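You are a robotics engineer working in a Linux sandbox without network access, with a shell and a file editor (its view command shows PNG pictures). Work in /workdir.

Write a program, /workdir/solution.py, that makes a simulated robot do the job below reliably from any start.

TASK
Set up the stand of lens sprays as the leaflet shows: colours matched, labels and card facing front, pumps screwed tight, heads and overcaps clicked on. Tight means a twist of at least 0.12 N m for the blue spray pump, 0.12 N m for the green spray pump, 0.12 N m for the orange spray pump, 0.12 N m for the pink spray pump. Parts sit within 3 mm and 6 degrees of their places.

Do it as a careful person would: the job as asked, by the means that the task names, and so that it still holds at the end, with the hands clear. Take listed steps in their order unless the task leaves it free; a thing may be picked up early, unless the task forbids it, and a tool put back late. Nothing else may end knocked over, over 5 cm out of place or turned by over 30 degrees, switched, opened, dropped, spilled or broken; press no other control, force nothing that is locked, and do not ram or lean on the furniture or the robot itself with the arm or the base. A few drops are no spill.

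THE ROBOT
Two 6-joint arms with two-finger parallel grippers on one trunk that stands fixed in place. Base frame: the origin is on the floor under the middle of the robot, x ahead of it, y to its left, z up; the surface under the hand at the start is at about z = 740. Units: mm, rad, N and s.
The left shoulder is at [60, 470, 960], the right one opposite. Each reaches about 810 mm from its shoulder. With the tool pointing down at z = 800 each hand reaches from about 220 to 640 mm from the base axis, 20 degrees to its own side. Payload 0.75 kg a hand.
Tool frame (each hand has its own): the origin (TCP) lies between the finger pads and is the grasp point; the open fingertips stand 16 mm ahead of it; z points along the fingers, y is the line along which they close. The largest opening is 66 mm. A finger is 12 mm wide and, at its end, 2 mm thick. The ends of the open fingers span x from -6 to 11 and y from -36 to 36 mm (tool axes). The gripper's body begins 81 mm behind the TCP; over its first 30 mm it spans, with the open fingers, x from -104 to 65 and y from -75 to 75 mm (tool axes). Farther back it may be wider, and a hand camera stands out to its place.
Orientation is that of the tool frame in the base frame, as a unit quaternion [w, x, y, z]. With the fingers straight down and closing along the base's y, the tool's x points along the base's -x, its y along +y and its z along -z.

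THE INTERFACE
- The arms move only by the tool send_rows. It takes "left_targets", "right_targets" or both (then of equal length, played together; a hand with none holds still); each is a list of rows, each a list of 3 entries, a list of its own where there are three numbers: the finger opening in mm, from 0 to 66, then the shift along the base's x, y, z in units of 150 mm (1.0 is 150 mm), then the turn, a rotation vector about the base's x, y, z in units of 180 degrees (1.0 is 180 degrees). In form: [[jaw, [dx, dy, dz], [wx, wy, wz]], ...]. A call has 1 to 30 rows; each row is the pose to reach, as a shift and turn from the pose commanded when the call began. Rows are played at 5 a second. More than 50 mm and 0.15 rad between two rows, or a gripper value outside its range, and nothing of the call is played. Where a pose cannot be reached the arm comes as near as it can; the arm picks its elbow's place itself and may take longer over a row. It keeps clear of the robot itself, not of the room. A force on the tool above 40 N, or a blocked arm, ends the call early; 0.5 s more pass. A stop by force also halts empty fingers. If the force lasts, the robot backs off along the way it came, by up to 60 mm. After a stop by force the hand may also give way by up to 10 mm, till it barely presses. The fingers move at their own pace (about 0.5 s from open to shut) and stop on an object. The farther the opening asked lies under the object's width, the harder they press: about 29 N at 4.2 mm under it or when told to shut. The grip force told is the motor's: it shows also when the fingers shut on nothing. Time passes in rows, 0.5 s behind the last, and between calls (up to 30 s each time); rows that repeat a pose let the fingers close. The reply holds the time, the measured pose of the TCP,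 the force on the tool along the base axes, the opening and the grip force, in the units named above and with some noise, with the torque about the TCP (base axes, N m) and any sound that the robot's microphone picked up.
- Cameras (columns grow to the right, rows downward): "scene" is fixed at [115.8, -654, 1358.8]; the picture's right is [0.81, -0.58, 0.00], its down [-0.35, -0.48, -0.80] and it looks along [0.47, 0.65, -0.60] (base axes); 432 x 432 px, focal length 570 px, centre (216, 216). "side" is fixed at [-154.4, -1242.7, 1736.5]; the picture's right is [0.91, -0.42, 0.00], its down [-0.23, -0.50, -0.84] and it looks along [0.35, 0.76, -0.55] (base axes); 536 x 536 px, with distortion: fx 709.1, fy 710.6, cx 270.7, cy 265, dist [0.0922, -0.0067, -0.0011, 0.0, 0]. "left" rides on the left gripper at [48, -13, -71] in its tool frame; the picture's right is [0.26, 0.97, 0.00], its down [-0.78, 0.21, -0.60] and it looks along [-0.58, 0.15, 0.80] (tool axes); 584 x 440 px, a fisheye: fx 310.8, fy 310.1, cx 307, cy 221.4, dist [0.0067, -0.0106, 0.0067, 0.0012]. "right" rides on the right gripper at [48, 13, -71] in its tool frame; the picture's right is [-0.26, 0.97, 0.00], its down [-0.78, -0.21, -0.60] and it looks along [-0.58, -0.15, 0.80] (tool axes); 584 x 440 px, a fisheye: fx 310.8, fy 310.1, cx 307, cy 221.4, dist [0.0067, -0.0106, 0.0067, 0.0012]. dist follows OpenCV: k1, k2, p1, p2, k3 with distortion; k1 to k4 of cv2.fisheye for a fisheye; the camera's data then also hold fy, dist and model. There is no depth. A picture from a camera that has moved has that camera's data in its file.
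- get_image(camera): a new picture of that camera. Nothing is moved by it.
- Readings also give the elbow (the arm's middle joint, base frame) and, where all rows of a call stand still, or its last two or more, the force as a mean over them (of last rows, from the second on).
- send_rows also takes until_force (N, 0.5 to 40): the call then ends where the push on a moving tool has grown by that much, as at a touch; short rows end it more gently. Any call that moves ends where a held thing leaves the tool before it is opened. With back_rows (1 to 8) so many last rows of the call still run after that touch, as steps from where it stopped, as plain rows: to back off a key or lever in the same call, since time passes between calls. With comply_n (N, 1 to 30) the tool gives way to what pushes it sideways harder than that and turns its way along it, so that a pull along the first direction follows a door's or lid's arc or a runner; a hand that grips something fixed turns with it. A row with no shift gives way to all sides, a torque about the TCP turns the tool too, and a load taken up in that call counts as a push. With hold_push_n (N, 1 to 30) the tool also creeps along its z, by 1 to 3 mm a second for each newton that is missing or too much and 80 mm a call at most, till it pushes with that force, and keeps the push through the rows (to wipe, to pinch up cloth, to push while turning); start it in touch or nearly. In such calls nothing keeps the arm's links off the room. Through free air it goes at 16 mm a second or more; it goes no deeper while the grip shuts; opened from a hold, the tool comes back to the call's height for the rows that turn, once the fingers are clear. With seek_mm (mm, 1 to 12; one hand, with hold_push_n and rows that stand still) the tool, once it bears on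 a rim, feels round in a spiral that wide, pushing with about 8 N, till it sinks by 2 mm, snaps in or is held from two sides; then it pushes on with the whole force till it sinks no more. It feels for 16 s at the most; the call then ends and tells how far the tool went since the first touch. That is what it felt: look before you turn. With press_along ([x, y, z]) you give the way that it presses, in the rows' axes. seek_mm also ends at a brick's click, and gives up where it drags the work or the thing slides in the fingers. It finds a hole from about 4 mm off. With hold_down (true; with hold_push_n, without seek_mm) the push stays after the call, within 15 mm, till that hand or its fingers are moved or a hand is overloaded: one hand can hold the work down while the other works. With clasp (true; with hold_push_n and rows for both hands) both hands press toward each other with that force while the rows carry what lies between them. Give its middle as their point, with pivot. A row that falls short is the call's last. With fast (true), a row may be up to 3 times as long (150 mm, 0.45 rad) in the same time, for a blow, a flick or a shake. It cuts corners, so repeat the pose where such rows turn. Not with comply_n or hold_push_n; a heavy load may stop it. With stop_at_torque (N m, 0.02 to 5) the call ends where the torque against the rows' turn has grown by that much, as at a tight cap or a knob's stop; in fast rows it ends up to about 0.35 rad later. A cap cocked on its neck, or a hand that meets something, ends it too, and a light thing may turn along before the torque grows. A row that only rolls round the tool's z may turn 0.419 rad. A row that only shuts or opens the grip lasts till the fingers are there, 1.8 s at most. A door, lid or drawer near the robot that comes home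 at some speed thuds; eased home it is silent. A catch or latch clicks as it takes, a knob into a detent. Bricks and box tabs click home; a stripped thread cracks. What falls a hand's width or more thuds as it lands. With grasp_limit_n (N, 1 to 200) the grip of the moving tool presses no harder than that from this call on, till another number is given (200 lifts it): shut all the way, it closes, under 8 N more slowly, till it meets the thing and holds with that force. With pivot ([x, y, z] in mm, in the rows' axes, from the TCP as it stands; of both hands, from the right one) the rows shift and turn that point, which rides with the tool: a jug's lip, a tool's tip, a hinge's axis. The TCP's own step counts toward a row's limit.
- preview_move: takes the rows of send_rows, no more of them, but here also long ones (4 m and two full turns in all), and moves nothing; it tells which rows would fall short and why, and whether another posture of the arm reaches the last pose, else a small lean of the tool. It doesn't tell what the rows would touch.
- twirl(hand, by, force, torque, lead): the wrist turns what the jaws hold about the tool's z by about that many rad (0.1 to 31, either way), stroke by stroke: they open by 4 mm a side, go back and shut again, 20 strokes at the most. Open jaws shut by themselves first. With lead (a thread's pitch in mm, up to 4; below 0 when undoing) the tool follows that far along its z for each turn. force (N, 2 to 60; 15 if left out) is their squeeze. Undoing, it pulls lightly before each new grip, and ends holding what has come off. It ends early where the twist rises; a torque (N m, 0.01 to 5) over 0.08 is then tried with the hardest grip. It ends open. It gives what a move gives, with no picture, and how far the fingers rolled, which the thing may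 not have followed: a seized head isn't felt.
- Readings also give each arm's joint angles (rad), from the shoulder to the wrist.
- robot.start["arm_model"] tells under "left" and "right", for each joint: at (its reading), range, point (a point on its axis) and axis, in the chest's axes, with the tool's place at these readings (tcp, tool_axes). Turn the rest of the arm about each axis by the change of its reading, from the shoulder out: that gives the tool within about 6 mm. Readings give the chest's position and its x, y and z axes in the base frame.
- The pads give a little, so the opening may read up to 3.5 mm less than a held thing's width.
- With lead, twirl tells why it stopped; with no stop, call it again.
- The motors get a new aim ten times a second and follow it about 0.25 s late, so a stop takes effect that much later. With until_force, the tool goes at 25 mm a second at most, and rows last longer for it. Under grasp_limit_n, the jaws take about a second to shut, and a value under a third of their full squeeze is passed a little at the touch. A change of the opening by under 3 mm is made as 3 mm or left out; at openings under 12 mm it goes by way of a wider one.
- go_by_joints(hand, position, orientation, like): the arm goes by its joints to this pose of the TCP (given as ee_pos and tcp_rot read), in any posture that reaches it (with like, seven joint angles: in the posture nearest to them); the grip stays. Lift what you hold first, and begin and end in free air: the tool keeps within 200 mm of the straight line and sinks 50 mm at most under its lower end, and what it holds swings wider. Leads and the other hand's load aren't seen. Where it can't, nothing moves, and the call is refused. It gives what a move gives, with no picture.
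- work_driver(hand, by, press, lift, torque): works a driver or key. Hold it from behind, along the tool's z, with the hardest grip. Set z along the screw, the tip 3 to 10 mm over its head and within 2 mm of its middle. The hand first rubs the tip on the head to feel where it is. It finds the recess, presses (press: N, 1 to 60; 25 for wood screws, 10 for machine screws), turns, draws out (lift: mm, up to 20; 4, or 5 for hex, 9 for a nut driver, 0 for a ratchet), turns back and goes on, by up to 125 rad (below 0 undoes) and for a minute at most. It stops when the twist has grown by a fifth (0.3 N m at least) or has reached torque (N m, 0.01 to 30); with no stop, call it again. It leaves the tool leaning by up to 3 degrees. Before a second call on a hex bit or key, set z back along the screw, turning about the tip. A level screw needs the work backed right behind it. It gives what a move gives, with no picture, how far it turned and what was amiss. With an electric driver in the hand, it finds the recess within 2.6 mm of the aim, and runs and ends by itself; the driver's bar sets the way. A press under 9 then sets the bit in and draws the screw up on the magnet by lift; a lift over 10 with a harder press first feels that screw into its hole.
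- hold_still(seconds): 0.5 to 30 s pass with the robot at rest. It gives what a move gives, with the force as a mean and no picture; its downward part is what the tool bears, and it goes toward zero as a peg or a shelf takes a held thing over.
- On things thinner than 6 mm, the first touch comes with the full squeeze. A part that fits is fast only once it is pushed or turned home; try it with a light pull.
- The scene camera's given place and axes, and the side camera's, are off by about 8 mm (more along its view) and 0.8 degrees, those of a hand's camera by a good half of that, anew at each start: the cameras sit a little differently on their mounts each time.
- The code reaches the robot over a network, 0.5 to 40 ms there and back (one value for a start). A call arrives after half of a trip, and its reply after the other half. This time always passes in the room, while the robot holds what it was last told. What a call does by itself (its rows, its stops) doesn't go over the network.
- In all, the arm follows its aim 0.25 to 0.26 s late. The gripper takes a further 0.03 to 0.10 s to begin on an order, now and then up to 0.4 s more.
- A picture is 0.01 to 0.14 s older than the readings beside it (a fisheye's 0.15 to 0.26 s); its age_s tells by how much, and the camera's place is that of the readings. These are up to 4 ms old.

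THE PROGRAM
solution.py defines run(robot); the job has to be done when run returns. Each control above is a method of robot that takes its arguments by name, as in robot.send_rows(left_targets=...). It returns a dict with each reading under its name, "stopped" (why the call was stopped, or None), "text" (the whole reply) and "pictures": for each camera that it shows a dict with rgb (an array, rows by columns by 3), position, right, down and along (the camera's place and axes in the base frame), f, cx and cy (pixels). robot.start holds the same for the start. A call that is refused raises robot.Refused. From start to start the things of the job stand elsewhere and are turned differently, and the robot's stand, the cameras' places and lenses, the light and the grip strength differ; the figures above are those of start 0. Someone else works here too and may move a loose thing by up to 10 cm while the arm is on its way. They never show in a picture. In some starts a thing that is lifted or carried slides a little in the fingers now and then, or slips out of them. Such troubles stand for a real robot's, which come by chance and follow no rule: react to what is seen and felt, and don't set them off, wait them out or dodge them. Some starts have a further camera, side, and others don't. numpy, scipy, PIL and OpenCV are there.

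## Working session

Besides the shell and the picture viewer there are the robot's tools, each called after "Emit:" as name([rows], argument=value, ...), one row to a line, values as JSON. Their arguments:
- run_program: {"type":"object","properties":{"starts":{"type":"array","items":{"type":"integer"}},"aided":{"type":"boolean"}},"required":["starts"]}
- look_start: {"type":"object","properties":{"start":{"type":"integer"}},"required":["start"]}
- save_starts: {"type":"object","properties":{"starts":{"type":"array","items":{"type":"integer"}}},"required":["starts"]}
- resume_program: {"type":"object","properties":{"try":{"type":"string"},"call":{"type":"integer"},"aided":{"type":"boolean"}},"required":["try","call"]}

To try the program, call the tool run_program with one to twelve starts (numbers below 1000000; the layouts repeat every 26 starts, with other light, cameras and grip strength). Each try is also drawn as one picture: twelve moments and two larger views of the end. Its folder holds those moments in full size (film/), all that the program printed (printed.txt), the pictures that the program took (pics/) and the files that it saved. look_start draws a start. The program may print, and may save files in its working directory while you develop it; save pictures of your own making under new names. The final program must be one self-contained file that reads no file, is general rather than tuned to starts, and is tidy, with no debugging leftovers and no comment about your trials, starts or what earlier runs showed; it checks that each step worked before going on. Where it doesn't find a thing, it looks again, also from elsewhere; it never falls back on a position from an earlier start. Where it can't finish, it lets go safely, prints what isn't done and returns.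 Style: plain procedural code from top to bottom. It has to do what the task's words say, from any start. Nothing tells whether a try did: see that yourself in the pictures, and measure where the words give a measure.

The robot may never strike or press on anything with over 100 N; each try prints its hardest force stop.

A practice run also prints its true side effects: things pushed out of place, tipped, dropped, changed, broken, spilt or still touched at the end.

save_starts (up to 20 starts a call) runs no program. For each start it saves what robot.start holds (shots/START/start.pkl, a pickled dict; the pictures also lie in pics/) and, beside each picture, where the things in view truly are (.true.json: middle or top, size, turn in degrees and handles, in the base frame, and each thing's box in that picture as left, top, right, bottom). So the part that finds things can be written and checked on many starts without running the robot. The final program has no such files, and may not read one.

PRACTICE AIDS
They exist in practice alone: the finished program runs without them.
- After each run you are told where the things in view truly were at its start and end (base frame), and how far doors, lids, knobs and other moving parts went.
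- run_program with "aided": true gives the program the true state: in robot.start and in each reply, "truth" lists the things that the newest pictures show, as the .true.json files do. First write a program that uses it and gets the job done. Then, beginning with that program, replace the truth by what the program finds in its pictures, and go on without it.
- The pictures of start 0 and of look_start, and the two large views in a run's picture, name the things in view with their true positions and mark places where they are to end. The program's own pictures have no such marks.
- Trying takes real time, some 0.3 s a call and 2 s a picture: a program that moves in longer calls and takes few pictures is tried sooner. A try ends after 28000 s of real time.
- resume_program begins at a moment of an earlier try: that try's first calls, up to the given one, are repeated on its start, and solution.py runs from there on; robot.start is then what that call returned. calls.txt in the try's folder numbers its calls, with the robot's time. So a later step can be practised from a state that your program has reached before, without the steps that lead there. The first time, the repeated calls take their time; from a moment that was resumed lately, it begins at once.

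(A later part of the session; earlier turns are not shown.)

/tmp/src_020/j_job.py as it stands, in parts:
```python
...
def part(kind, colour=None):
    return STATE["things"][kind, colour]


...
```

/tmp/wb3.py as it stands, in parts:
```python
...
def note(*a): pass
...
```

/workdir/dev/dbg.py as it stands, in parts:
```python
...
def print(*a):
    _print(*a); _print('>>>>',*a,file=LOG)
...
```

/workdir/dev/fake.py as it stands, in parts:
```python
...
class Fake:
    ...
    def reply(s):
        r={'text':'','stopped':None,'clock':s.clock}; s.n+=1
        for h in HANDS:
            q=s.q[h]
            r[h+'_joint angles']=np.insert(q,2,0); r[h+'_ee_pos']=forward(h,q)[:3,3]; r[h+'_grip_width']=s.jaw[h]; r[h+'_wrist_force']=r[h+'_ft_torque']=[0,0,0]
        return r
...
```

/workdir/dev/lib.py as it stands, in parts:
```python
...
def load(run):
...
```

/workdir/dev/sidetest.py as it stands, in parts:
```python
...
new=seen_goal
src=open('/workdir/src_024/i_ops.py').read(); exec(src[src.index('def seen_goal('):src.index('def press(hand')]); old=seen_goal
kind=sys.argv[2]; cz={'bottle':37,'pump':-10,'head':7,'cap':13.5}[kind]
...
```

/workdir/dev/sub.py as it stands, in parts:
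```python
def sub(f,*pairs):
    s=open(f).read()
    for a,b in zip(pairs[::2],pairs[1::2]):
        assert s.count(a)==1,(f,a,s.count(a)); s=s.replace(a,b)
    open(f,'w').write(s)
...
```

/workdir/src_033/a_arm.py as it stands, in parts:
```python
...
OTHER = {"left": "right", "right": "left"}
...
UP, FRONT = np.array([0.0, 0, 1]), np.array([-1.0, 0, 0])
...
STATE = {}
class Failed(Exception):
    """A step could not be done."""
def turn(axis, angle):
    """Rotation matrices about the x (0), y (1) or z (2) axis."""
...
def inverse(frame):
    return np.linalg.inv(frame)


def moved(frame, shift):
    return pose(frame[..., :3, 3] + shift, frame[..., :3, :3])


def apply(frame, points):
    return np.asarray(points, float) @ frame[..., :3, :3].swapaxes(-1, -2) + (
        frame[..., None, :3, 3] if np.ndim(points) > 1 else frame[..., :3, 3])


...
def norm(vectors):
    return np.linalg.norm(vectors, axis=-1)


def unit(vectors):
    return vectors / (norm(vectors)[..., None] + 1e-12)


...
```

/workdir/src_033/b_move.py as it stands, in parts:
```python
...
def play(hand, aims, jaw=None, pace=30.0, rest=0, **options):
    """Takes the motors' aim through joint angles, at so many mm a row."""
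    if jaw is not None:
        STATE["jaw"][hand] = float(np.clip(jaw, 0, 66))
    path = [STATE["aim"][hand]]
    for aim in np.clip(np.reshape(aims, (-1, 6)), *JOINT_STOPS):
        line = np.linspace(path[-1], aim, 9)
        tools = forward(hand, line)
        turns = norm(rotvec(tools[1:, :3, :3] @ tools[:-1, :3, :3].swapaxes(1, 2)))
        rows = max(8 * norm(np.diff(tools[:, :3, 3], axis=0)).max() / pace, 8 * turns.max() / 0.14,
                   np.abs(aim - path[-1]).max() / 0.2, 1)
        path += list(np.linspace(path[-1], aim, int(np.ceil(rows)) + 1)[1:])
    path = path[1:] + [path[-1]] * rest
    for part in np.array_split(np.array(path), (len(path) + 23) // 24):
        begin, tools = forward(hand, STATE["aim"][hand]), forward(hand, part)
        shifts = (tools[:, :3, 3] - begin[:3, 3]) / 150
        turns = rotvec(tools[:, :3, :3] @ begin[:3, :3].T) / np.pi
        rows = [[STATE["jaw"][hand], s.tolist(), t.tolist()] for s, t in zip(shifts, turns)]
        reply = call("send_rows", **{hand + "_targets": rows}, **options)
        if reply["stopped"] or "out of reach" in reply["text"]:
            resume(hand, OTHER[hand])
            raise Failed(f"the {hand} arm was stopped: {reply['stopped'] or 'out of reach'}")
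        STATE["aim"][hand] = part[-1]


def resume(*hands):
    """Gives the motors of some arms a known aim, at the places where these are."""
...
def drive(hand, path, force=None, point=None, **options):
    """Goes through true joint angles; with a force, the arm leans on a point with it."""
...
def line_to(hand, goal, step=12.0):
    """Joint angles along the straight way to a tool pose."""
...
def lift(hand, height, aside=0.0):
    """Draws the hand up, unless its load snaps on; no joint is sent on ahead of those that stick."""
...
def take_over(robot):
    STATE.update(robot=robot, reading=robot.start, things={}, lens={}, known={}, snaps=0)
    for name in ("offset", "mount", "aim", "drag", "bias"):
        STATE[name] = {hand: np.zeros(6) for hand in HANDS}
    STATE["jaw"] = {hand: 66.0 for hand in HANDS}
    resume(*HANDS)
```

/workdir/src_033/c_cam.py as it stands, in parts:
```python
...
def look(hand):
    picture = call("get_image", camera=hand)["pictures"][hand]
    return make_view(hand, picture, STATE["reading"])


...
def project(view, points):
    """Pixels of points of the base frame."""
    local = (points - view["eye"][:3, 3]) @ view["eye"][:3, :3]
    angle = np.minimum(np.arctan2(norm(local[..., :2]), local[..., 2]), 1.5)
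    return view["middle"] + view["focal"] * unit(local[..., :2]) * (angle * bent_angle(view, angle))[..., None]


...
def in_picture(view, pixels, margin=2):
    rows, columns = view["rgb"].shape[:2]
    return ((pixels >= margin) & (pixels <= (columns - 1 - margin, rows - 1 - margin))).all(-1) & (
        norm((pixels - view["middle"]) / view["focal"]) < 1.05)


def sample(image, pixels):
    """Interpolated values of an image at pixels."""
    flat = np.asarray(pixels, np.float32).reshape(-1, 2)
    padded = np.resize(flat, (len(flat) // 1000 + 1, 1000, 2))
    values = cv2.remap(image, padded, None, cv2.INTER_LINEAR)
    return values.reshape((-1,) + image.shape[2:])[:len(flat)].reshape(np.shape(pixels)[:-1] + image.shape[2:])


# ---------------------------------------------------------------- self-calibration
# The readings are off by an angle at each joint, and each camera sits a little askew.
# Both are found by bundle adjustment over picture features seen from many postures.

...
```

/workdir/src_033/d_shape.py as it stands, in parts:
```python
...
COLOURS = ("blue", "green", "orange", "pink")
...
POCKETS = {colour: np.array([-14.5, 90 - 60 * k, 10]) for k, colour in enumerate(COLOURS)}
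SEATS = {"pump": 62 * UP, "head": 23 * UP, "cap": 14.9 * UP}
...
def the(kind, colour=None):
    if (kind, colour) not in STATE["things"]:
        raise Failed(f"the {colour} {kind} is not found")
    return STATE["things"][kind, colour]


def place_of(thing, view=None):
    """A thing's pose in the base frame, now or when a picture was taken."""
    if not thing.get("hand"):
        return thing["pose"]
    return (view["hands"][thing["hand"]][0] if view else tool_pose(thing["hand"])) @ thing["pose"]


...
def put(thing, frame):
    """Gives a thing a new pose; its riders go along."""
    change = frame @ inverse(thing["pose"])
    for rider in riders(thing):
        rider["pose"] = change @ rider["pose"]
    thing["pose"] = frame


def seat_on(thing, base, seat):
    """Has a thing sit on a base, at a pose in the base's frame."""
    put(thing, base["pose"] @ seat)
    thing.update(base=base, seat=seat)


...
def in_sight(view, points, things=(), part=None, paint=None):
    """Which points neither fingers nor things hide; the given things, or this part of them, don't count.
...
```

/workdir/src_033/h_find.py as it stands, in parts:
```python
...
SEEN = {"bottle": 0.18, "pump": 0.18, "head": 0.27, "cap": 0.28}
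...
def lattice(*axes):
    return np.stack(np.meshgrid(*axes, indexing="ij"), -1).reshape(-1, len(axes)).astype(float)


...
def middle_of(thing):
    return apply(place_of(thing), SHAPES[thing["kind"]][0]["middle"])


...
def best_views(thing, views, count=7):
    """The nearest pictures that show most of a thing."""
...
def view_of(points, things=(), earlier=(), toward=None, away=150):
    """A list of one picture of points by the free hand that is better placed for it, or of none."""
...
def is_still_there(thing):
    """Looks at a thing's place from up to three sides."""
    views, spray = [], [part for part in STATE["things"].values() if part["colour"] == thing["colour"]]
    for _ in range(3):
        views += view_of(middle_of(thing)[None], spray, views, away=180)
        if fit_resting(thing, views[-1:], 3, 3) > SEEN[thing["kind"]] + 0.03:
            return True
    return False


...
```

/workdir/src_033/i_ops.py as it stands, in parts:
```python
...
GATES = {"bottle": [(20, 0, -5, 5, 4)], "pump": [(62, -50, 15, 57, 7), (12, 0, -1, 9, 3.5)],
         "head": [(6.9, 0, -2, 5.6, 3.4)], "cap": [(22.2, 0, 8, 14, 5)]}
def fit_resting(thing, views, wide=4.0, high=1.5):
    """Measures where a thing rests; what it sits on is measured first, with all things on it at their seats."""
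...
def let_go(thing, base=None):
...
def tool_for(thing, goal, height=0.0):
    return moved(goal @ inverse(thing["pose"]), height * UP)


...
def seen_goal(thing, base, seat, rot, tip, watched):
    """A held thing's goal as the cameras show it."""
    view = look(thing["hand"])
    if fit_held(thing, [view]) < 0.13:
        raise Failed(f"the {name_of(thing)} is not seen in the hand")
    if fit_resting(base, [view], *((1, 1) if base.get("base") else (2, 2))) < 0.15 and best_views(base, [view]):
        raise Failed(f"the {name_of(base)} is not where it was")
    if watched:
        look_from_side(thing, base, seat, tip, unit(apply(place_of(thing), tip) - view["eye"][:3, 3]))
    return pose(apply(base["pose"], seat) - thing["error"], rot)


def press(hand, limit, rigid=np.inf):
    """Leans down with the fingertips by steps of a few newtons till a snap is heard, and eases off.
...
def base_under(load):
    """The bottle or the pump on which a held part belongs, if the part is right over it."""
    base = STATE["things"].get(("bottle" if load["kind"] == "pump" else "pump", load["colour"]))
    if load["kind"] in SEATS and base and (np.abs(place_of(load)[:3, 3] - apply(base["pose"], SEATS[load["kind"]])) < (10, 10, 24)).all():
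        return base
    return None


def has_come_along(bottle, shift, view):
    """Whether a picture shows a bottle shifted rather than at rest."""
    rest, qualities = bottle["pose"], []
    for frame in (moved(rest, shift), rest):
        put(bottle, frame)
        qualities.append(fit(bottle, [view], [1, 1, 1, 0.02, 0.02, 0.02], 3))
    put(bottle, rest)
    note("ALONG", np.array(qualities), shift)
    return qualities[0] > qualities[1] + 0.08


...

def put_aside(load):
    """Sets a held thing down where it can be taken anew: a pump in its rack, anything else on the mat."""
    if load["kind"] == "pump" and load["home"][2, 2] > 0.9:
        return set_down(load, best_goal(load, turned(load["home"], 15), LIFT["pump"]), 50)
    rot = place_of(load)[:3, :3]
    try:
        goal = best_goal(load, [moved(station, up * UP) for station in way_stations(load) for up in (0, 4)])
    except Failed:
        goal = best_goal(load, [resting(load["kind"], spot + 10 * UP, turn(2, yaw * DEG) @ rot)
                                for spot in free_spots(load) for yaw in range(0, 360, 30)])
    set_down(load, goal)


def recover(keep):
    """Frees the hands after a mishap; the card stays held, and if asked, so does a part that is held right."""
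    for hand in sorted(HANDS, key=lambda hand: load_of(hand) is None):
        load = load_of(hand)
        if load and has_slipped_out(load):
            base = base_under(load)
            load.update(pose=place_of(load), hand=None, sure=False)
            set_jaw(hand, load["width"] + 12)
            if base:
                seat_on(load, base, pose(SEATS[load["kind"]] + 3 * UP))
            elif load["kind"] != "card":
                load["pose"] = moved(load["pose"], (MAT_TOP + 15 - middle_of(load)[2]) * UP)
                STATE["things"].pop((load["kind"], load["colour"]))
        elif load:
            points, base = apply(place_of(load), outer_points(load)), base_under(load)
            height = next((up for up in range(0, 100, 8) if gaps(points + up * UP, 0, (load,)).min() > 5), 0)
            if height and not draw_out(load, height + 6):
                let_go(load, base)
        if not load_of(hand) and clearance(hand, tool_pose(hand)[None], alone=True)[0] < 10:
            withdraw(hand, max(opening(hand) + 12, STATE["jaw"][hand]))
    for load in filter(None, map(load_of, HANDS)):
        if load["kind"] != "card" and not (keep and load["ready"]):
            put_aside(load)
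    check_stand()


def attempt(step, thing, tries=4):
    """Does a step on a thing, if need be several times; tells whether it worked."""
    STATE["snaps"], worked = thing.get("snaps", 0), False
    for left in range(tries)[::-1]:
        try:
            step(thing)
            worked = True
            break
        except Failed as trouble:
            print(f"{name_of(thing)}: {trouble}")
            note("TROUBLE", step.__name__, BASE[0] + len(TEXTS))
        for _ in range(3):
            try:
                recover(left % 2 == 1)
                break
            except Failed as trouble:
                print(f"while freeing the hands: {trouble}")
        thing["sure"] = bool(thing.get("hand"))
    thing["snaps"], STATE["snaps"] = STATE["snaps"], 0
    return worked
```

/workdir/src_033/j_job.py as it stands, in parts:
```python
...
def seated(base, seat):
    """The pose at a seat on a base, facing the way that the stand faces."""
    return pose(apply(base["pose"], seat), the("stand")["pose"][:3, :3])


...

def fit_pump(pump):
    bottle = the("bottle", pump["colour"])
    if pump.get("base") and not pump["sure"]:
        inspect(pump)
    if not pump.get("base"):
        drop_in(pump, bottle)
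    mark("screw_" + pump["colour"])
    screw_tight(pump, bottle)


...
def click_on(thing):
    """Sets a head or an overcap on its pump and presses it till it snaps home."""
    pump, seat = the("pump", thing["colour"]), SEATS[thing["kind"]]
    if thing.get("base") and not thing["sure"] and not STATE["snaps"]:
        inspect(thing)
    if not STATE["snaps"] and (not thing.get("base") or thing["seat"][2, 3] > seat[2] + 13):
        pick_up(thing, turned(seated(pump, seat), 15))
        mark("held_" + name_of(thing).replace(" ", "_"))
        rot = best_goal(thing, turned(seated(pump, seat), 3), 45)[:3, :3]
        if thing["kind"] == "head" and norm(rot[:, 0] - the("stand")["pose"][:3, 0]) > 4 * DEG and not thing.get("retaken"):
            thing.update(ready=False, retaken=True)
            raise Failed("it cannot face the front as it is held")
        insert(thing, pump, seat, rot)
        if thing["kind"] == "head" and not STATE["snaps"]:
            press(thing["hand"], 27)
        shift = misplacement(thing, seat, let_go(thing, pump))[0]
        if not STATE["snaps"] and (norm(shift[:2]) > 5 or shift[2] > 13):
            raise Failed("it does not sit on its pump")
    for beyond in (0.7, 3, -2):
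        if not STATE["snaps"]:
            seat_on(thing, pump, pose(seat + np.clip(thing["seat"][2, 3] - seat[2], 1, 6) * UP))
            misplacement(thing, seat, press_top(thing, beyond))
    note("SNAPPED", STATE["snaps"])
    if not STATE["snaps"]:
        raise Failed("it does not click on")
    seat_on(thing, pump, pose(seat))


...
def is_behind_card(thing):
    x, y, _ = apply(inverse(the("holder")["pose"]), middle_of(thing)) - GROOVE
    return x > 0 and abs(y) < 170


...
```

View /tmp/m.png

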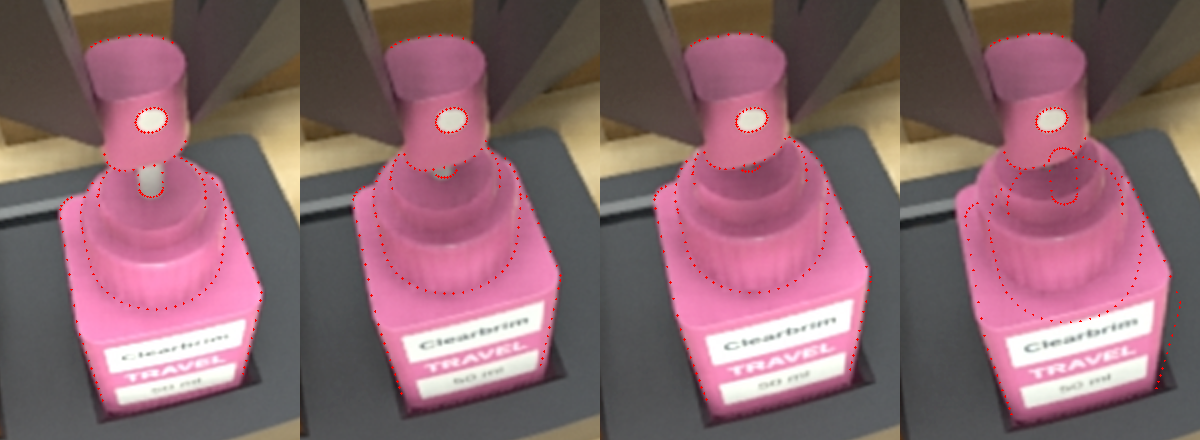

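```bash
cd /workdir/src && python3 - <<'E'
exec(open('/workdir/dev/sub.py').read())
s=open('i_ops.py').read()
a=s.index('def has_come_along('); b=s.index('def put_aside(')
s=s[:a]+'''def has_come_along(load, before, after):
    """Whether the top of the bottle under a lifted part has kept its place in the picture rather than in the room."""
    middle = apply(the("bottle", load["colour"])["pose"], 66 * UP)
    sight = unit(middle - before["eye"][:3, 3])
    axes = np.array([unit(np.cross(sight, UP)), unit(UP - sight[2] * sight)])
    disc, leeway = lattice(range(-22, 23), range(-22, 23)), lattice(range(-4, 5), range(-2, 3)) @ axes
    points, others = middle + disc[norm(disc) <= 22] @ axes, [thing for thing in STATE["things"].values() if thing is not load]
    for view in (before, after):
        points = points[in_sight(view, points, others) & in_picture(view, project(view, points), 12)]
    if len(points) < 100:
        raise Failed(f"the {load['colour']} bottle is not seen under the hand")
    along, rest = ((pattern(after, points + shift + leeway[:, None]) @ pattern(before, points)).max()
                   for shift in ((after["eye"] - before["eye"])[:3, 3], 0))
    note("ALONG", np.array([along, rest]), len(points))
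    return along > max(rest + 0.1, 0.8)


def draw_out(load, height):
    """Lifts a held thing and tells whether it came free; if its bottle comes along, both are let down again."""
    if STATE["snaps"]:
        return False
    hand, begin = load["hand"], place_of(load)
    before = base_under(load) and look(hand)
    lift(hand, 12 if before else max(height, 6))
    risen = (place_of(load) - begin)[2, 3]
    if STATE["snaps"] or (before and has_come_along(load, before, look(hand))):
        drive(hand, line_to(hand, tool_for(load, begin), 3), pace=3)
        return False
    if height > risen + 5:
        lift(hand, height - risen)
    return True


'''+s[b:]
open('i_ops.py','w').write(s)
sub('i_ops.py','''    if len(points) < 100:
        raise Failed(f"the {load['colour']} bottle is not seen under the hand")
''','''    if len(points) < 100:
        return True
''')
sub('c_cam.py','''

# ---------------------------------------------------------------- self-calibration''','''

def pattern(view, points):
    """The colours at sets of points, without their mean and scaled to length 1."""
    colours = sample(view["rgb"], project(view, points)).astype(float)
    return unit((colours - colours.mean(-2, keepdims=True)).reshape(colours.shape[:-2] + (-1,)))


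# ---------------------------------------------------------------- self-calibration''')
sub('i_ops.py','''    """A held thing's goal as the cameras show it."""
    view = look(thing["hand"])
''','''    """A held thing's goal as the cameras show it; a bottle that it bears on may lean and then fits its model badly."""
    view = look(thing["hand"])
    bears = base.get("base") and (place_of(thing) - seated(base, seat))[2, 3] < GATES[thing["kind"]][-1][0] + 2
''','''< 0.15 and best_views(base, [view]):''','''< 0.13 and not bears and best_views(base, [view]):''',
'''            if height and not draw_out(load, height + 6):
                let_go(load, base)
''','''            if height and not draw_out(load, height + 6):
                let_go(load, base)
''')
sub('h_find.py','''    """Looks at a thing's place from up to three sides."""
    views, spray = [], [part for part in STATE["things"].values() if part["colour"] == thing["colour"]]
    for _ in range(3):
        views += view_of(middle_of(thing)[None], spray, views, away=180)
        if fit_resting(thing, views[-1:], 3, 3) > SEEN[thing["kind"]] + 0.03:
            return True
    return False
''','''    """Looks from up to three sides whether a thing sits on its base, as it was left or loosely over its seat."""
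    views, spray, base = [], [part for part in STATE["things"].values() if part["colour"] == thing["colour"]], thing["base"]
    place = POCKETS[thing["colour"]] if thing["kind"] == "bottle" else SEATS[thing["kind"]] + 3 * UP
    seats = (thing["seat"], inverse(base["pose"]) @ seated(base, place))
    for _ in range(3):
        views, trials = views + view_of(middle_of(thing)[None], spray, views, away=180), []
        for seat in seats:
            seat_on(thing, base, seat)
            trials.append((fit_resting(thing, views[-1:], 3, 3), seat))
        quality, seat = max(trials, key=lambda trial: trial[0])
        seat_on(thing, base, seat)
        if quality > SEEN[thing["kind"]] + 0.03:
            return True
    return False
''')
E
grep -n "STATE\[\"snaps\"\]" *.py | wc -l; cat ../dev/fault.py; cat ../mk.sh; grep -n "def unit" -A3 a_arm.py
```

```text
17
STOP=None; MOST=30; DROPPED=set(); RNG=[]; PICK=[]; NOW=[None,None]; BLIND=[False]; FAULTS={}
def ONLY(parts):
    RNG.append(np.random.default_rng(int(abs(STATE['offset']['left'][0])*1e7)))
    cs=[c for c in COLOURS if not is_behind_card(parts['bottle',c])]
    PICK[:]=[cs[i] for i in RNG[0].permutation(len(cs))[:2]]; note('PICK drop',PICK[0],'fault',PICK[1])
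    return list(PICK)
_attempt=attempt
def attempt(step,thing,tries=4):
    def run_step(t):
        NOW[:]=[t,step.__name__]
        try: step(t)
        finally: NOW[0]=None; BLIND[0]=False
    run_step.__name__=step.__name__
    return _attempt(run_step,thing,tries)
def faulty(p,what):
    t=NOW[0]
    if t is None or not PICK or t['colour']==PICK[0] or FAULTS.get((name_of(t),what),0)>=(2 if t['kind']=='card' else 1) or RNG[0].random()>p: return False
    FAULTS[name_of(t),what]=FAULTS.get((name_of(t),what),0)+1; return True
_look2=look
def look(hand):
    v=_look2(hand); BLIND[0]=faulty(1/20 if NOW[0] and NOW[0]['kind'] in('card','pump') else 1/11,'blind')
    if BLIND[0]:
        import traceback; note('BLIND',[f.name for f in traceback.extract_stack()[-5:-1]])
    return v
_fit=fit
def fit(thing,views,*a,**k):
    b=thing['pose']; q=_fit(thing,views,*a,**k)
    if BLIND[0]: put(thing,b); return 0.05
    return q
_play=play; INSTROKE=[0]
def play(hand,aims,jaw=None,**k):
    _play(hand,aims,jaw,**k)
    if INSTROKE[0] and STATE['jaw'][hand]==0 and len(aims) and faulty(1/14,'stop'):
        resume(hand,OTHER[hand]); raise Failed('fake stop in stroke')
_stroke=stroke
def stroke(hand,pump,grasps,force,*a):
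    INSTROKE[0]=force
    try: return _stroke(hand,pump,grasps,force,*a)
    finally: INSTROKE[0]=0
_travel=travel
def travel(hand, goal, jaw=None, pace=34.0):
    load=load_of(hand)
    if load and load['kind'] not in DROPPED and load['kind'] in('bottle','pump') and load['colour']==PICK[0]:
        way=route(hand,goal)
        if way is not None:
            DROPPED.add(load['kind'])
            path=np.vstack([np.linspace(a,b,int(norm(forward(hand,a)[:3,3]-forward(hand,b)[:3,3])/25)+2)[1:] for a,b in zip([joints(hand)]+way,way)])
            n=max(int(len(path)*RNG[0].uniform(0.1,0.8)),1)
            drive(hand,path[:n],pace=pace)
            set_jaw(hand,opening(hand)+7); note('DROP',name_of(load),middle_of(load))
            set_jaw(hand,0); set_jaw(hand,0); resume(hand,OTHER[hand])
            raise Failed('dropped')
    return _travel(hand,goal,jaw,pace)
#!/bin/bash
cd /workdir; cat src/[a-y]_*.py dev/dbg.py dev/common.py "$@" > solution.py; python3 -m py_compile solution.py
python3 dev/dups.py
75:def unit(vectors):
76-    return vectors / (norm(vectors)[..., None] + 1e-12)
77-
78-
```

```bash
cd /workdir/src && python3 - <<'E'
exec(open('/workdir/dev/sub.py').read())
sub('h_find.py','''        views, trials = views + view_of(middle_of(thing)[None], spray, views, away=180), []
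        for seat in seats:
            seat_on(thing, base, seat)
            trials.append((fit_resting(thing, views[-1:], 3, 3), seat))
        quality, seat = max(trials, key=lambda trial: trial[0])
        seat_on(thing, base, seat)
        if quality > SEEN[thing["kind"]] + 0.03:
            return True
    return False
''','''        views += view_of(middle_of(thing)[None], spray, views, away=180)
        for seat in seats:
            seat_on(thing, base, seat)
            if fit_resting(thing, views[-1:], 3, 3) > SEEN[thing["kind"]] + 0.03:
                return True
        seat_on(thing, base, seats[0])
    return False
''')
sub('j_job.py','''def fit_pump(pump):
    bottle = the("bottle", pump["colour"])
''','''def bottle_for(part):
    """A part's bottle; after a mishap with the part it is looked at again."""
    bottle = the("bottle", part["colour"])
    if "home" in part and not part["sure"] and not is_still_there(bottle):
        raise Failed("its bottle is not seen in the stand")
    return bottle


def fit_pump(pump):
    bottle = bottle_for(pump)
''','''    pump, seat = the("pump", thing["colour"]), SEATS[thing["kind"]]
''','''    pump, seat = the("pump", bottle_for(thing)["colour"]), SEATS[thing["kind"]]
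''')
sub('b_move.py','''            resume(hand, OTHER[hand])
            raise Failed(f"the {hand} arm was stopped''','''            STATE["knocks"] += "force" in (reply["stopped"] or "")
            resume(hand, OTHER[hand])
            raise Failed(f"the {hand} arm was stopped''','snaps=0)','snaps=0, knocks=0)')
sub('i_ops.py','''        thing["sure"] = bool(thing.get("hand"))
''','''        if STATE["knocks"] > 3:
            raise Failed("the arms keep meeting something that is not seen")
        thing["sure"] = bool(thing.get("hand"))
''')
E
cd /workdir; cat > dev/al5.py <<'E'
exec(open('/workdir/dev/lib.py').read())
EV=pickle.load(open('/tmp/ev.pkl','rb'))+pickle.load(open('/tmp/ev2.pkl','rb'))
L=[]
def note(*a): L.append(a)
bad=0
for e in EV:
    if e['sh'][2]<7: continue
    STATE['things']=e['v1']['things']
    r=has_come_along(STATE['things'][e['key']],e['v0'],e['v1'])
    if r!=(e['z'][1]-e['z'][0]>3): print('WRONG',e['run'],e['n'],L[-1])
print(len(L),min(l[2] for l in L))
E
python3 dev/al5.py
cat > dev/stuck.py <<'E'
STOP='cap'; MOST=30; RNG=[]; USED={}
def ONLY(parts):
    RNG.append(np.random.default_rng(int(abs(STATE['offset']['left'][0])*1e7)))
    cs=[c for c in COLOURS if not is_behind_card(parts['bottle',c])]
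    return [cs[i] for i in RNG[0].permutation(len(cs))[:2]]
_ts=takes_stem
def takes_stem(head,pump,goal,watched):
    if head['colour'] in USED: return _ts(head,pump,goal,watched)
    USED[head['colour']]=1
    f=STATE['reading'][head['hand']+'_wrist_force'][2]+RNG[0].uniform(1,7)
    press(head['hand'],f,f); note('INJECT',len(USED),f,STATE['snaps'])
    if STATE['snaps']: return True
    if len(USED)==1:
        put(pump,moved(pump['pose'],turn(2,RNG[0].uniform(0,6.3))[:,0]*6))
        raise Failed('fake fault while pressing')
    return False
E
./mk.sh dev/stuck.py dev/j.py; cat dev/stop.py
```

```text
73 785
dups ['call', 'look', 'takes_stem']
STOP=None; MOST=16
def ONLY(parts): return COLOURS
```

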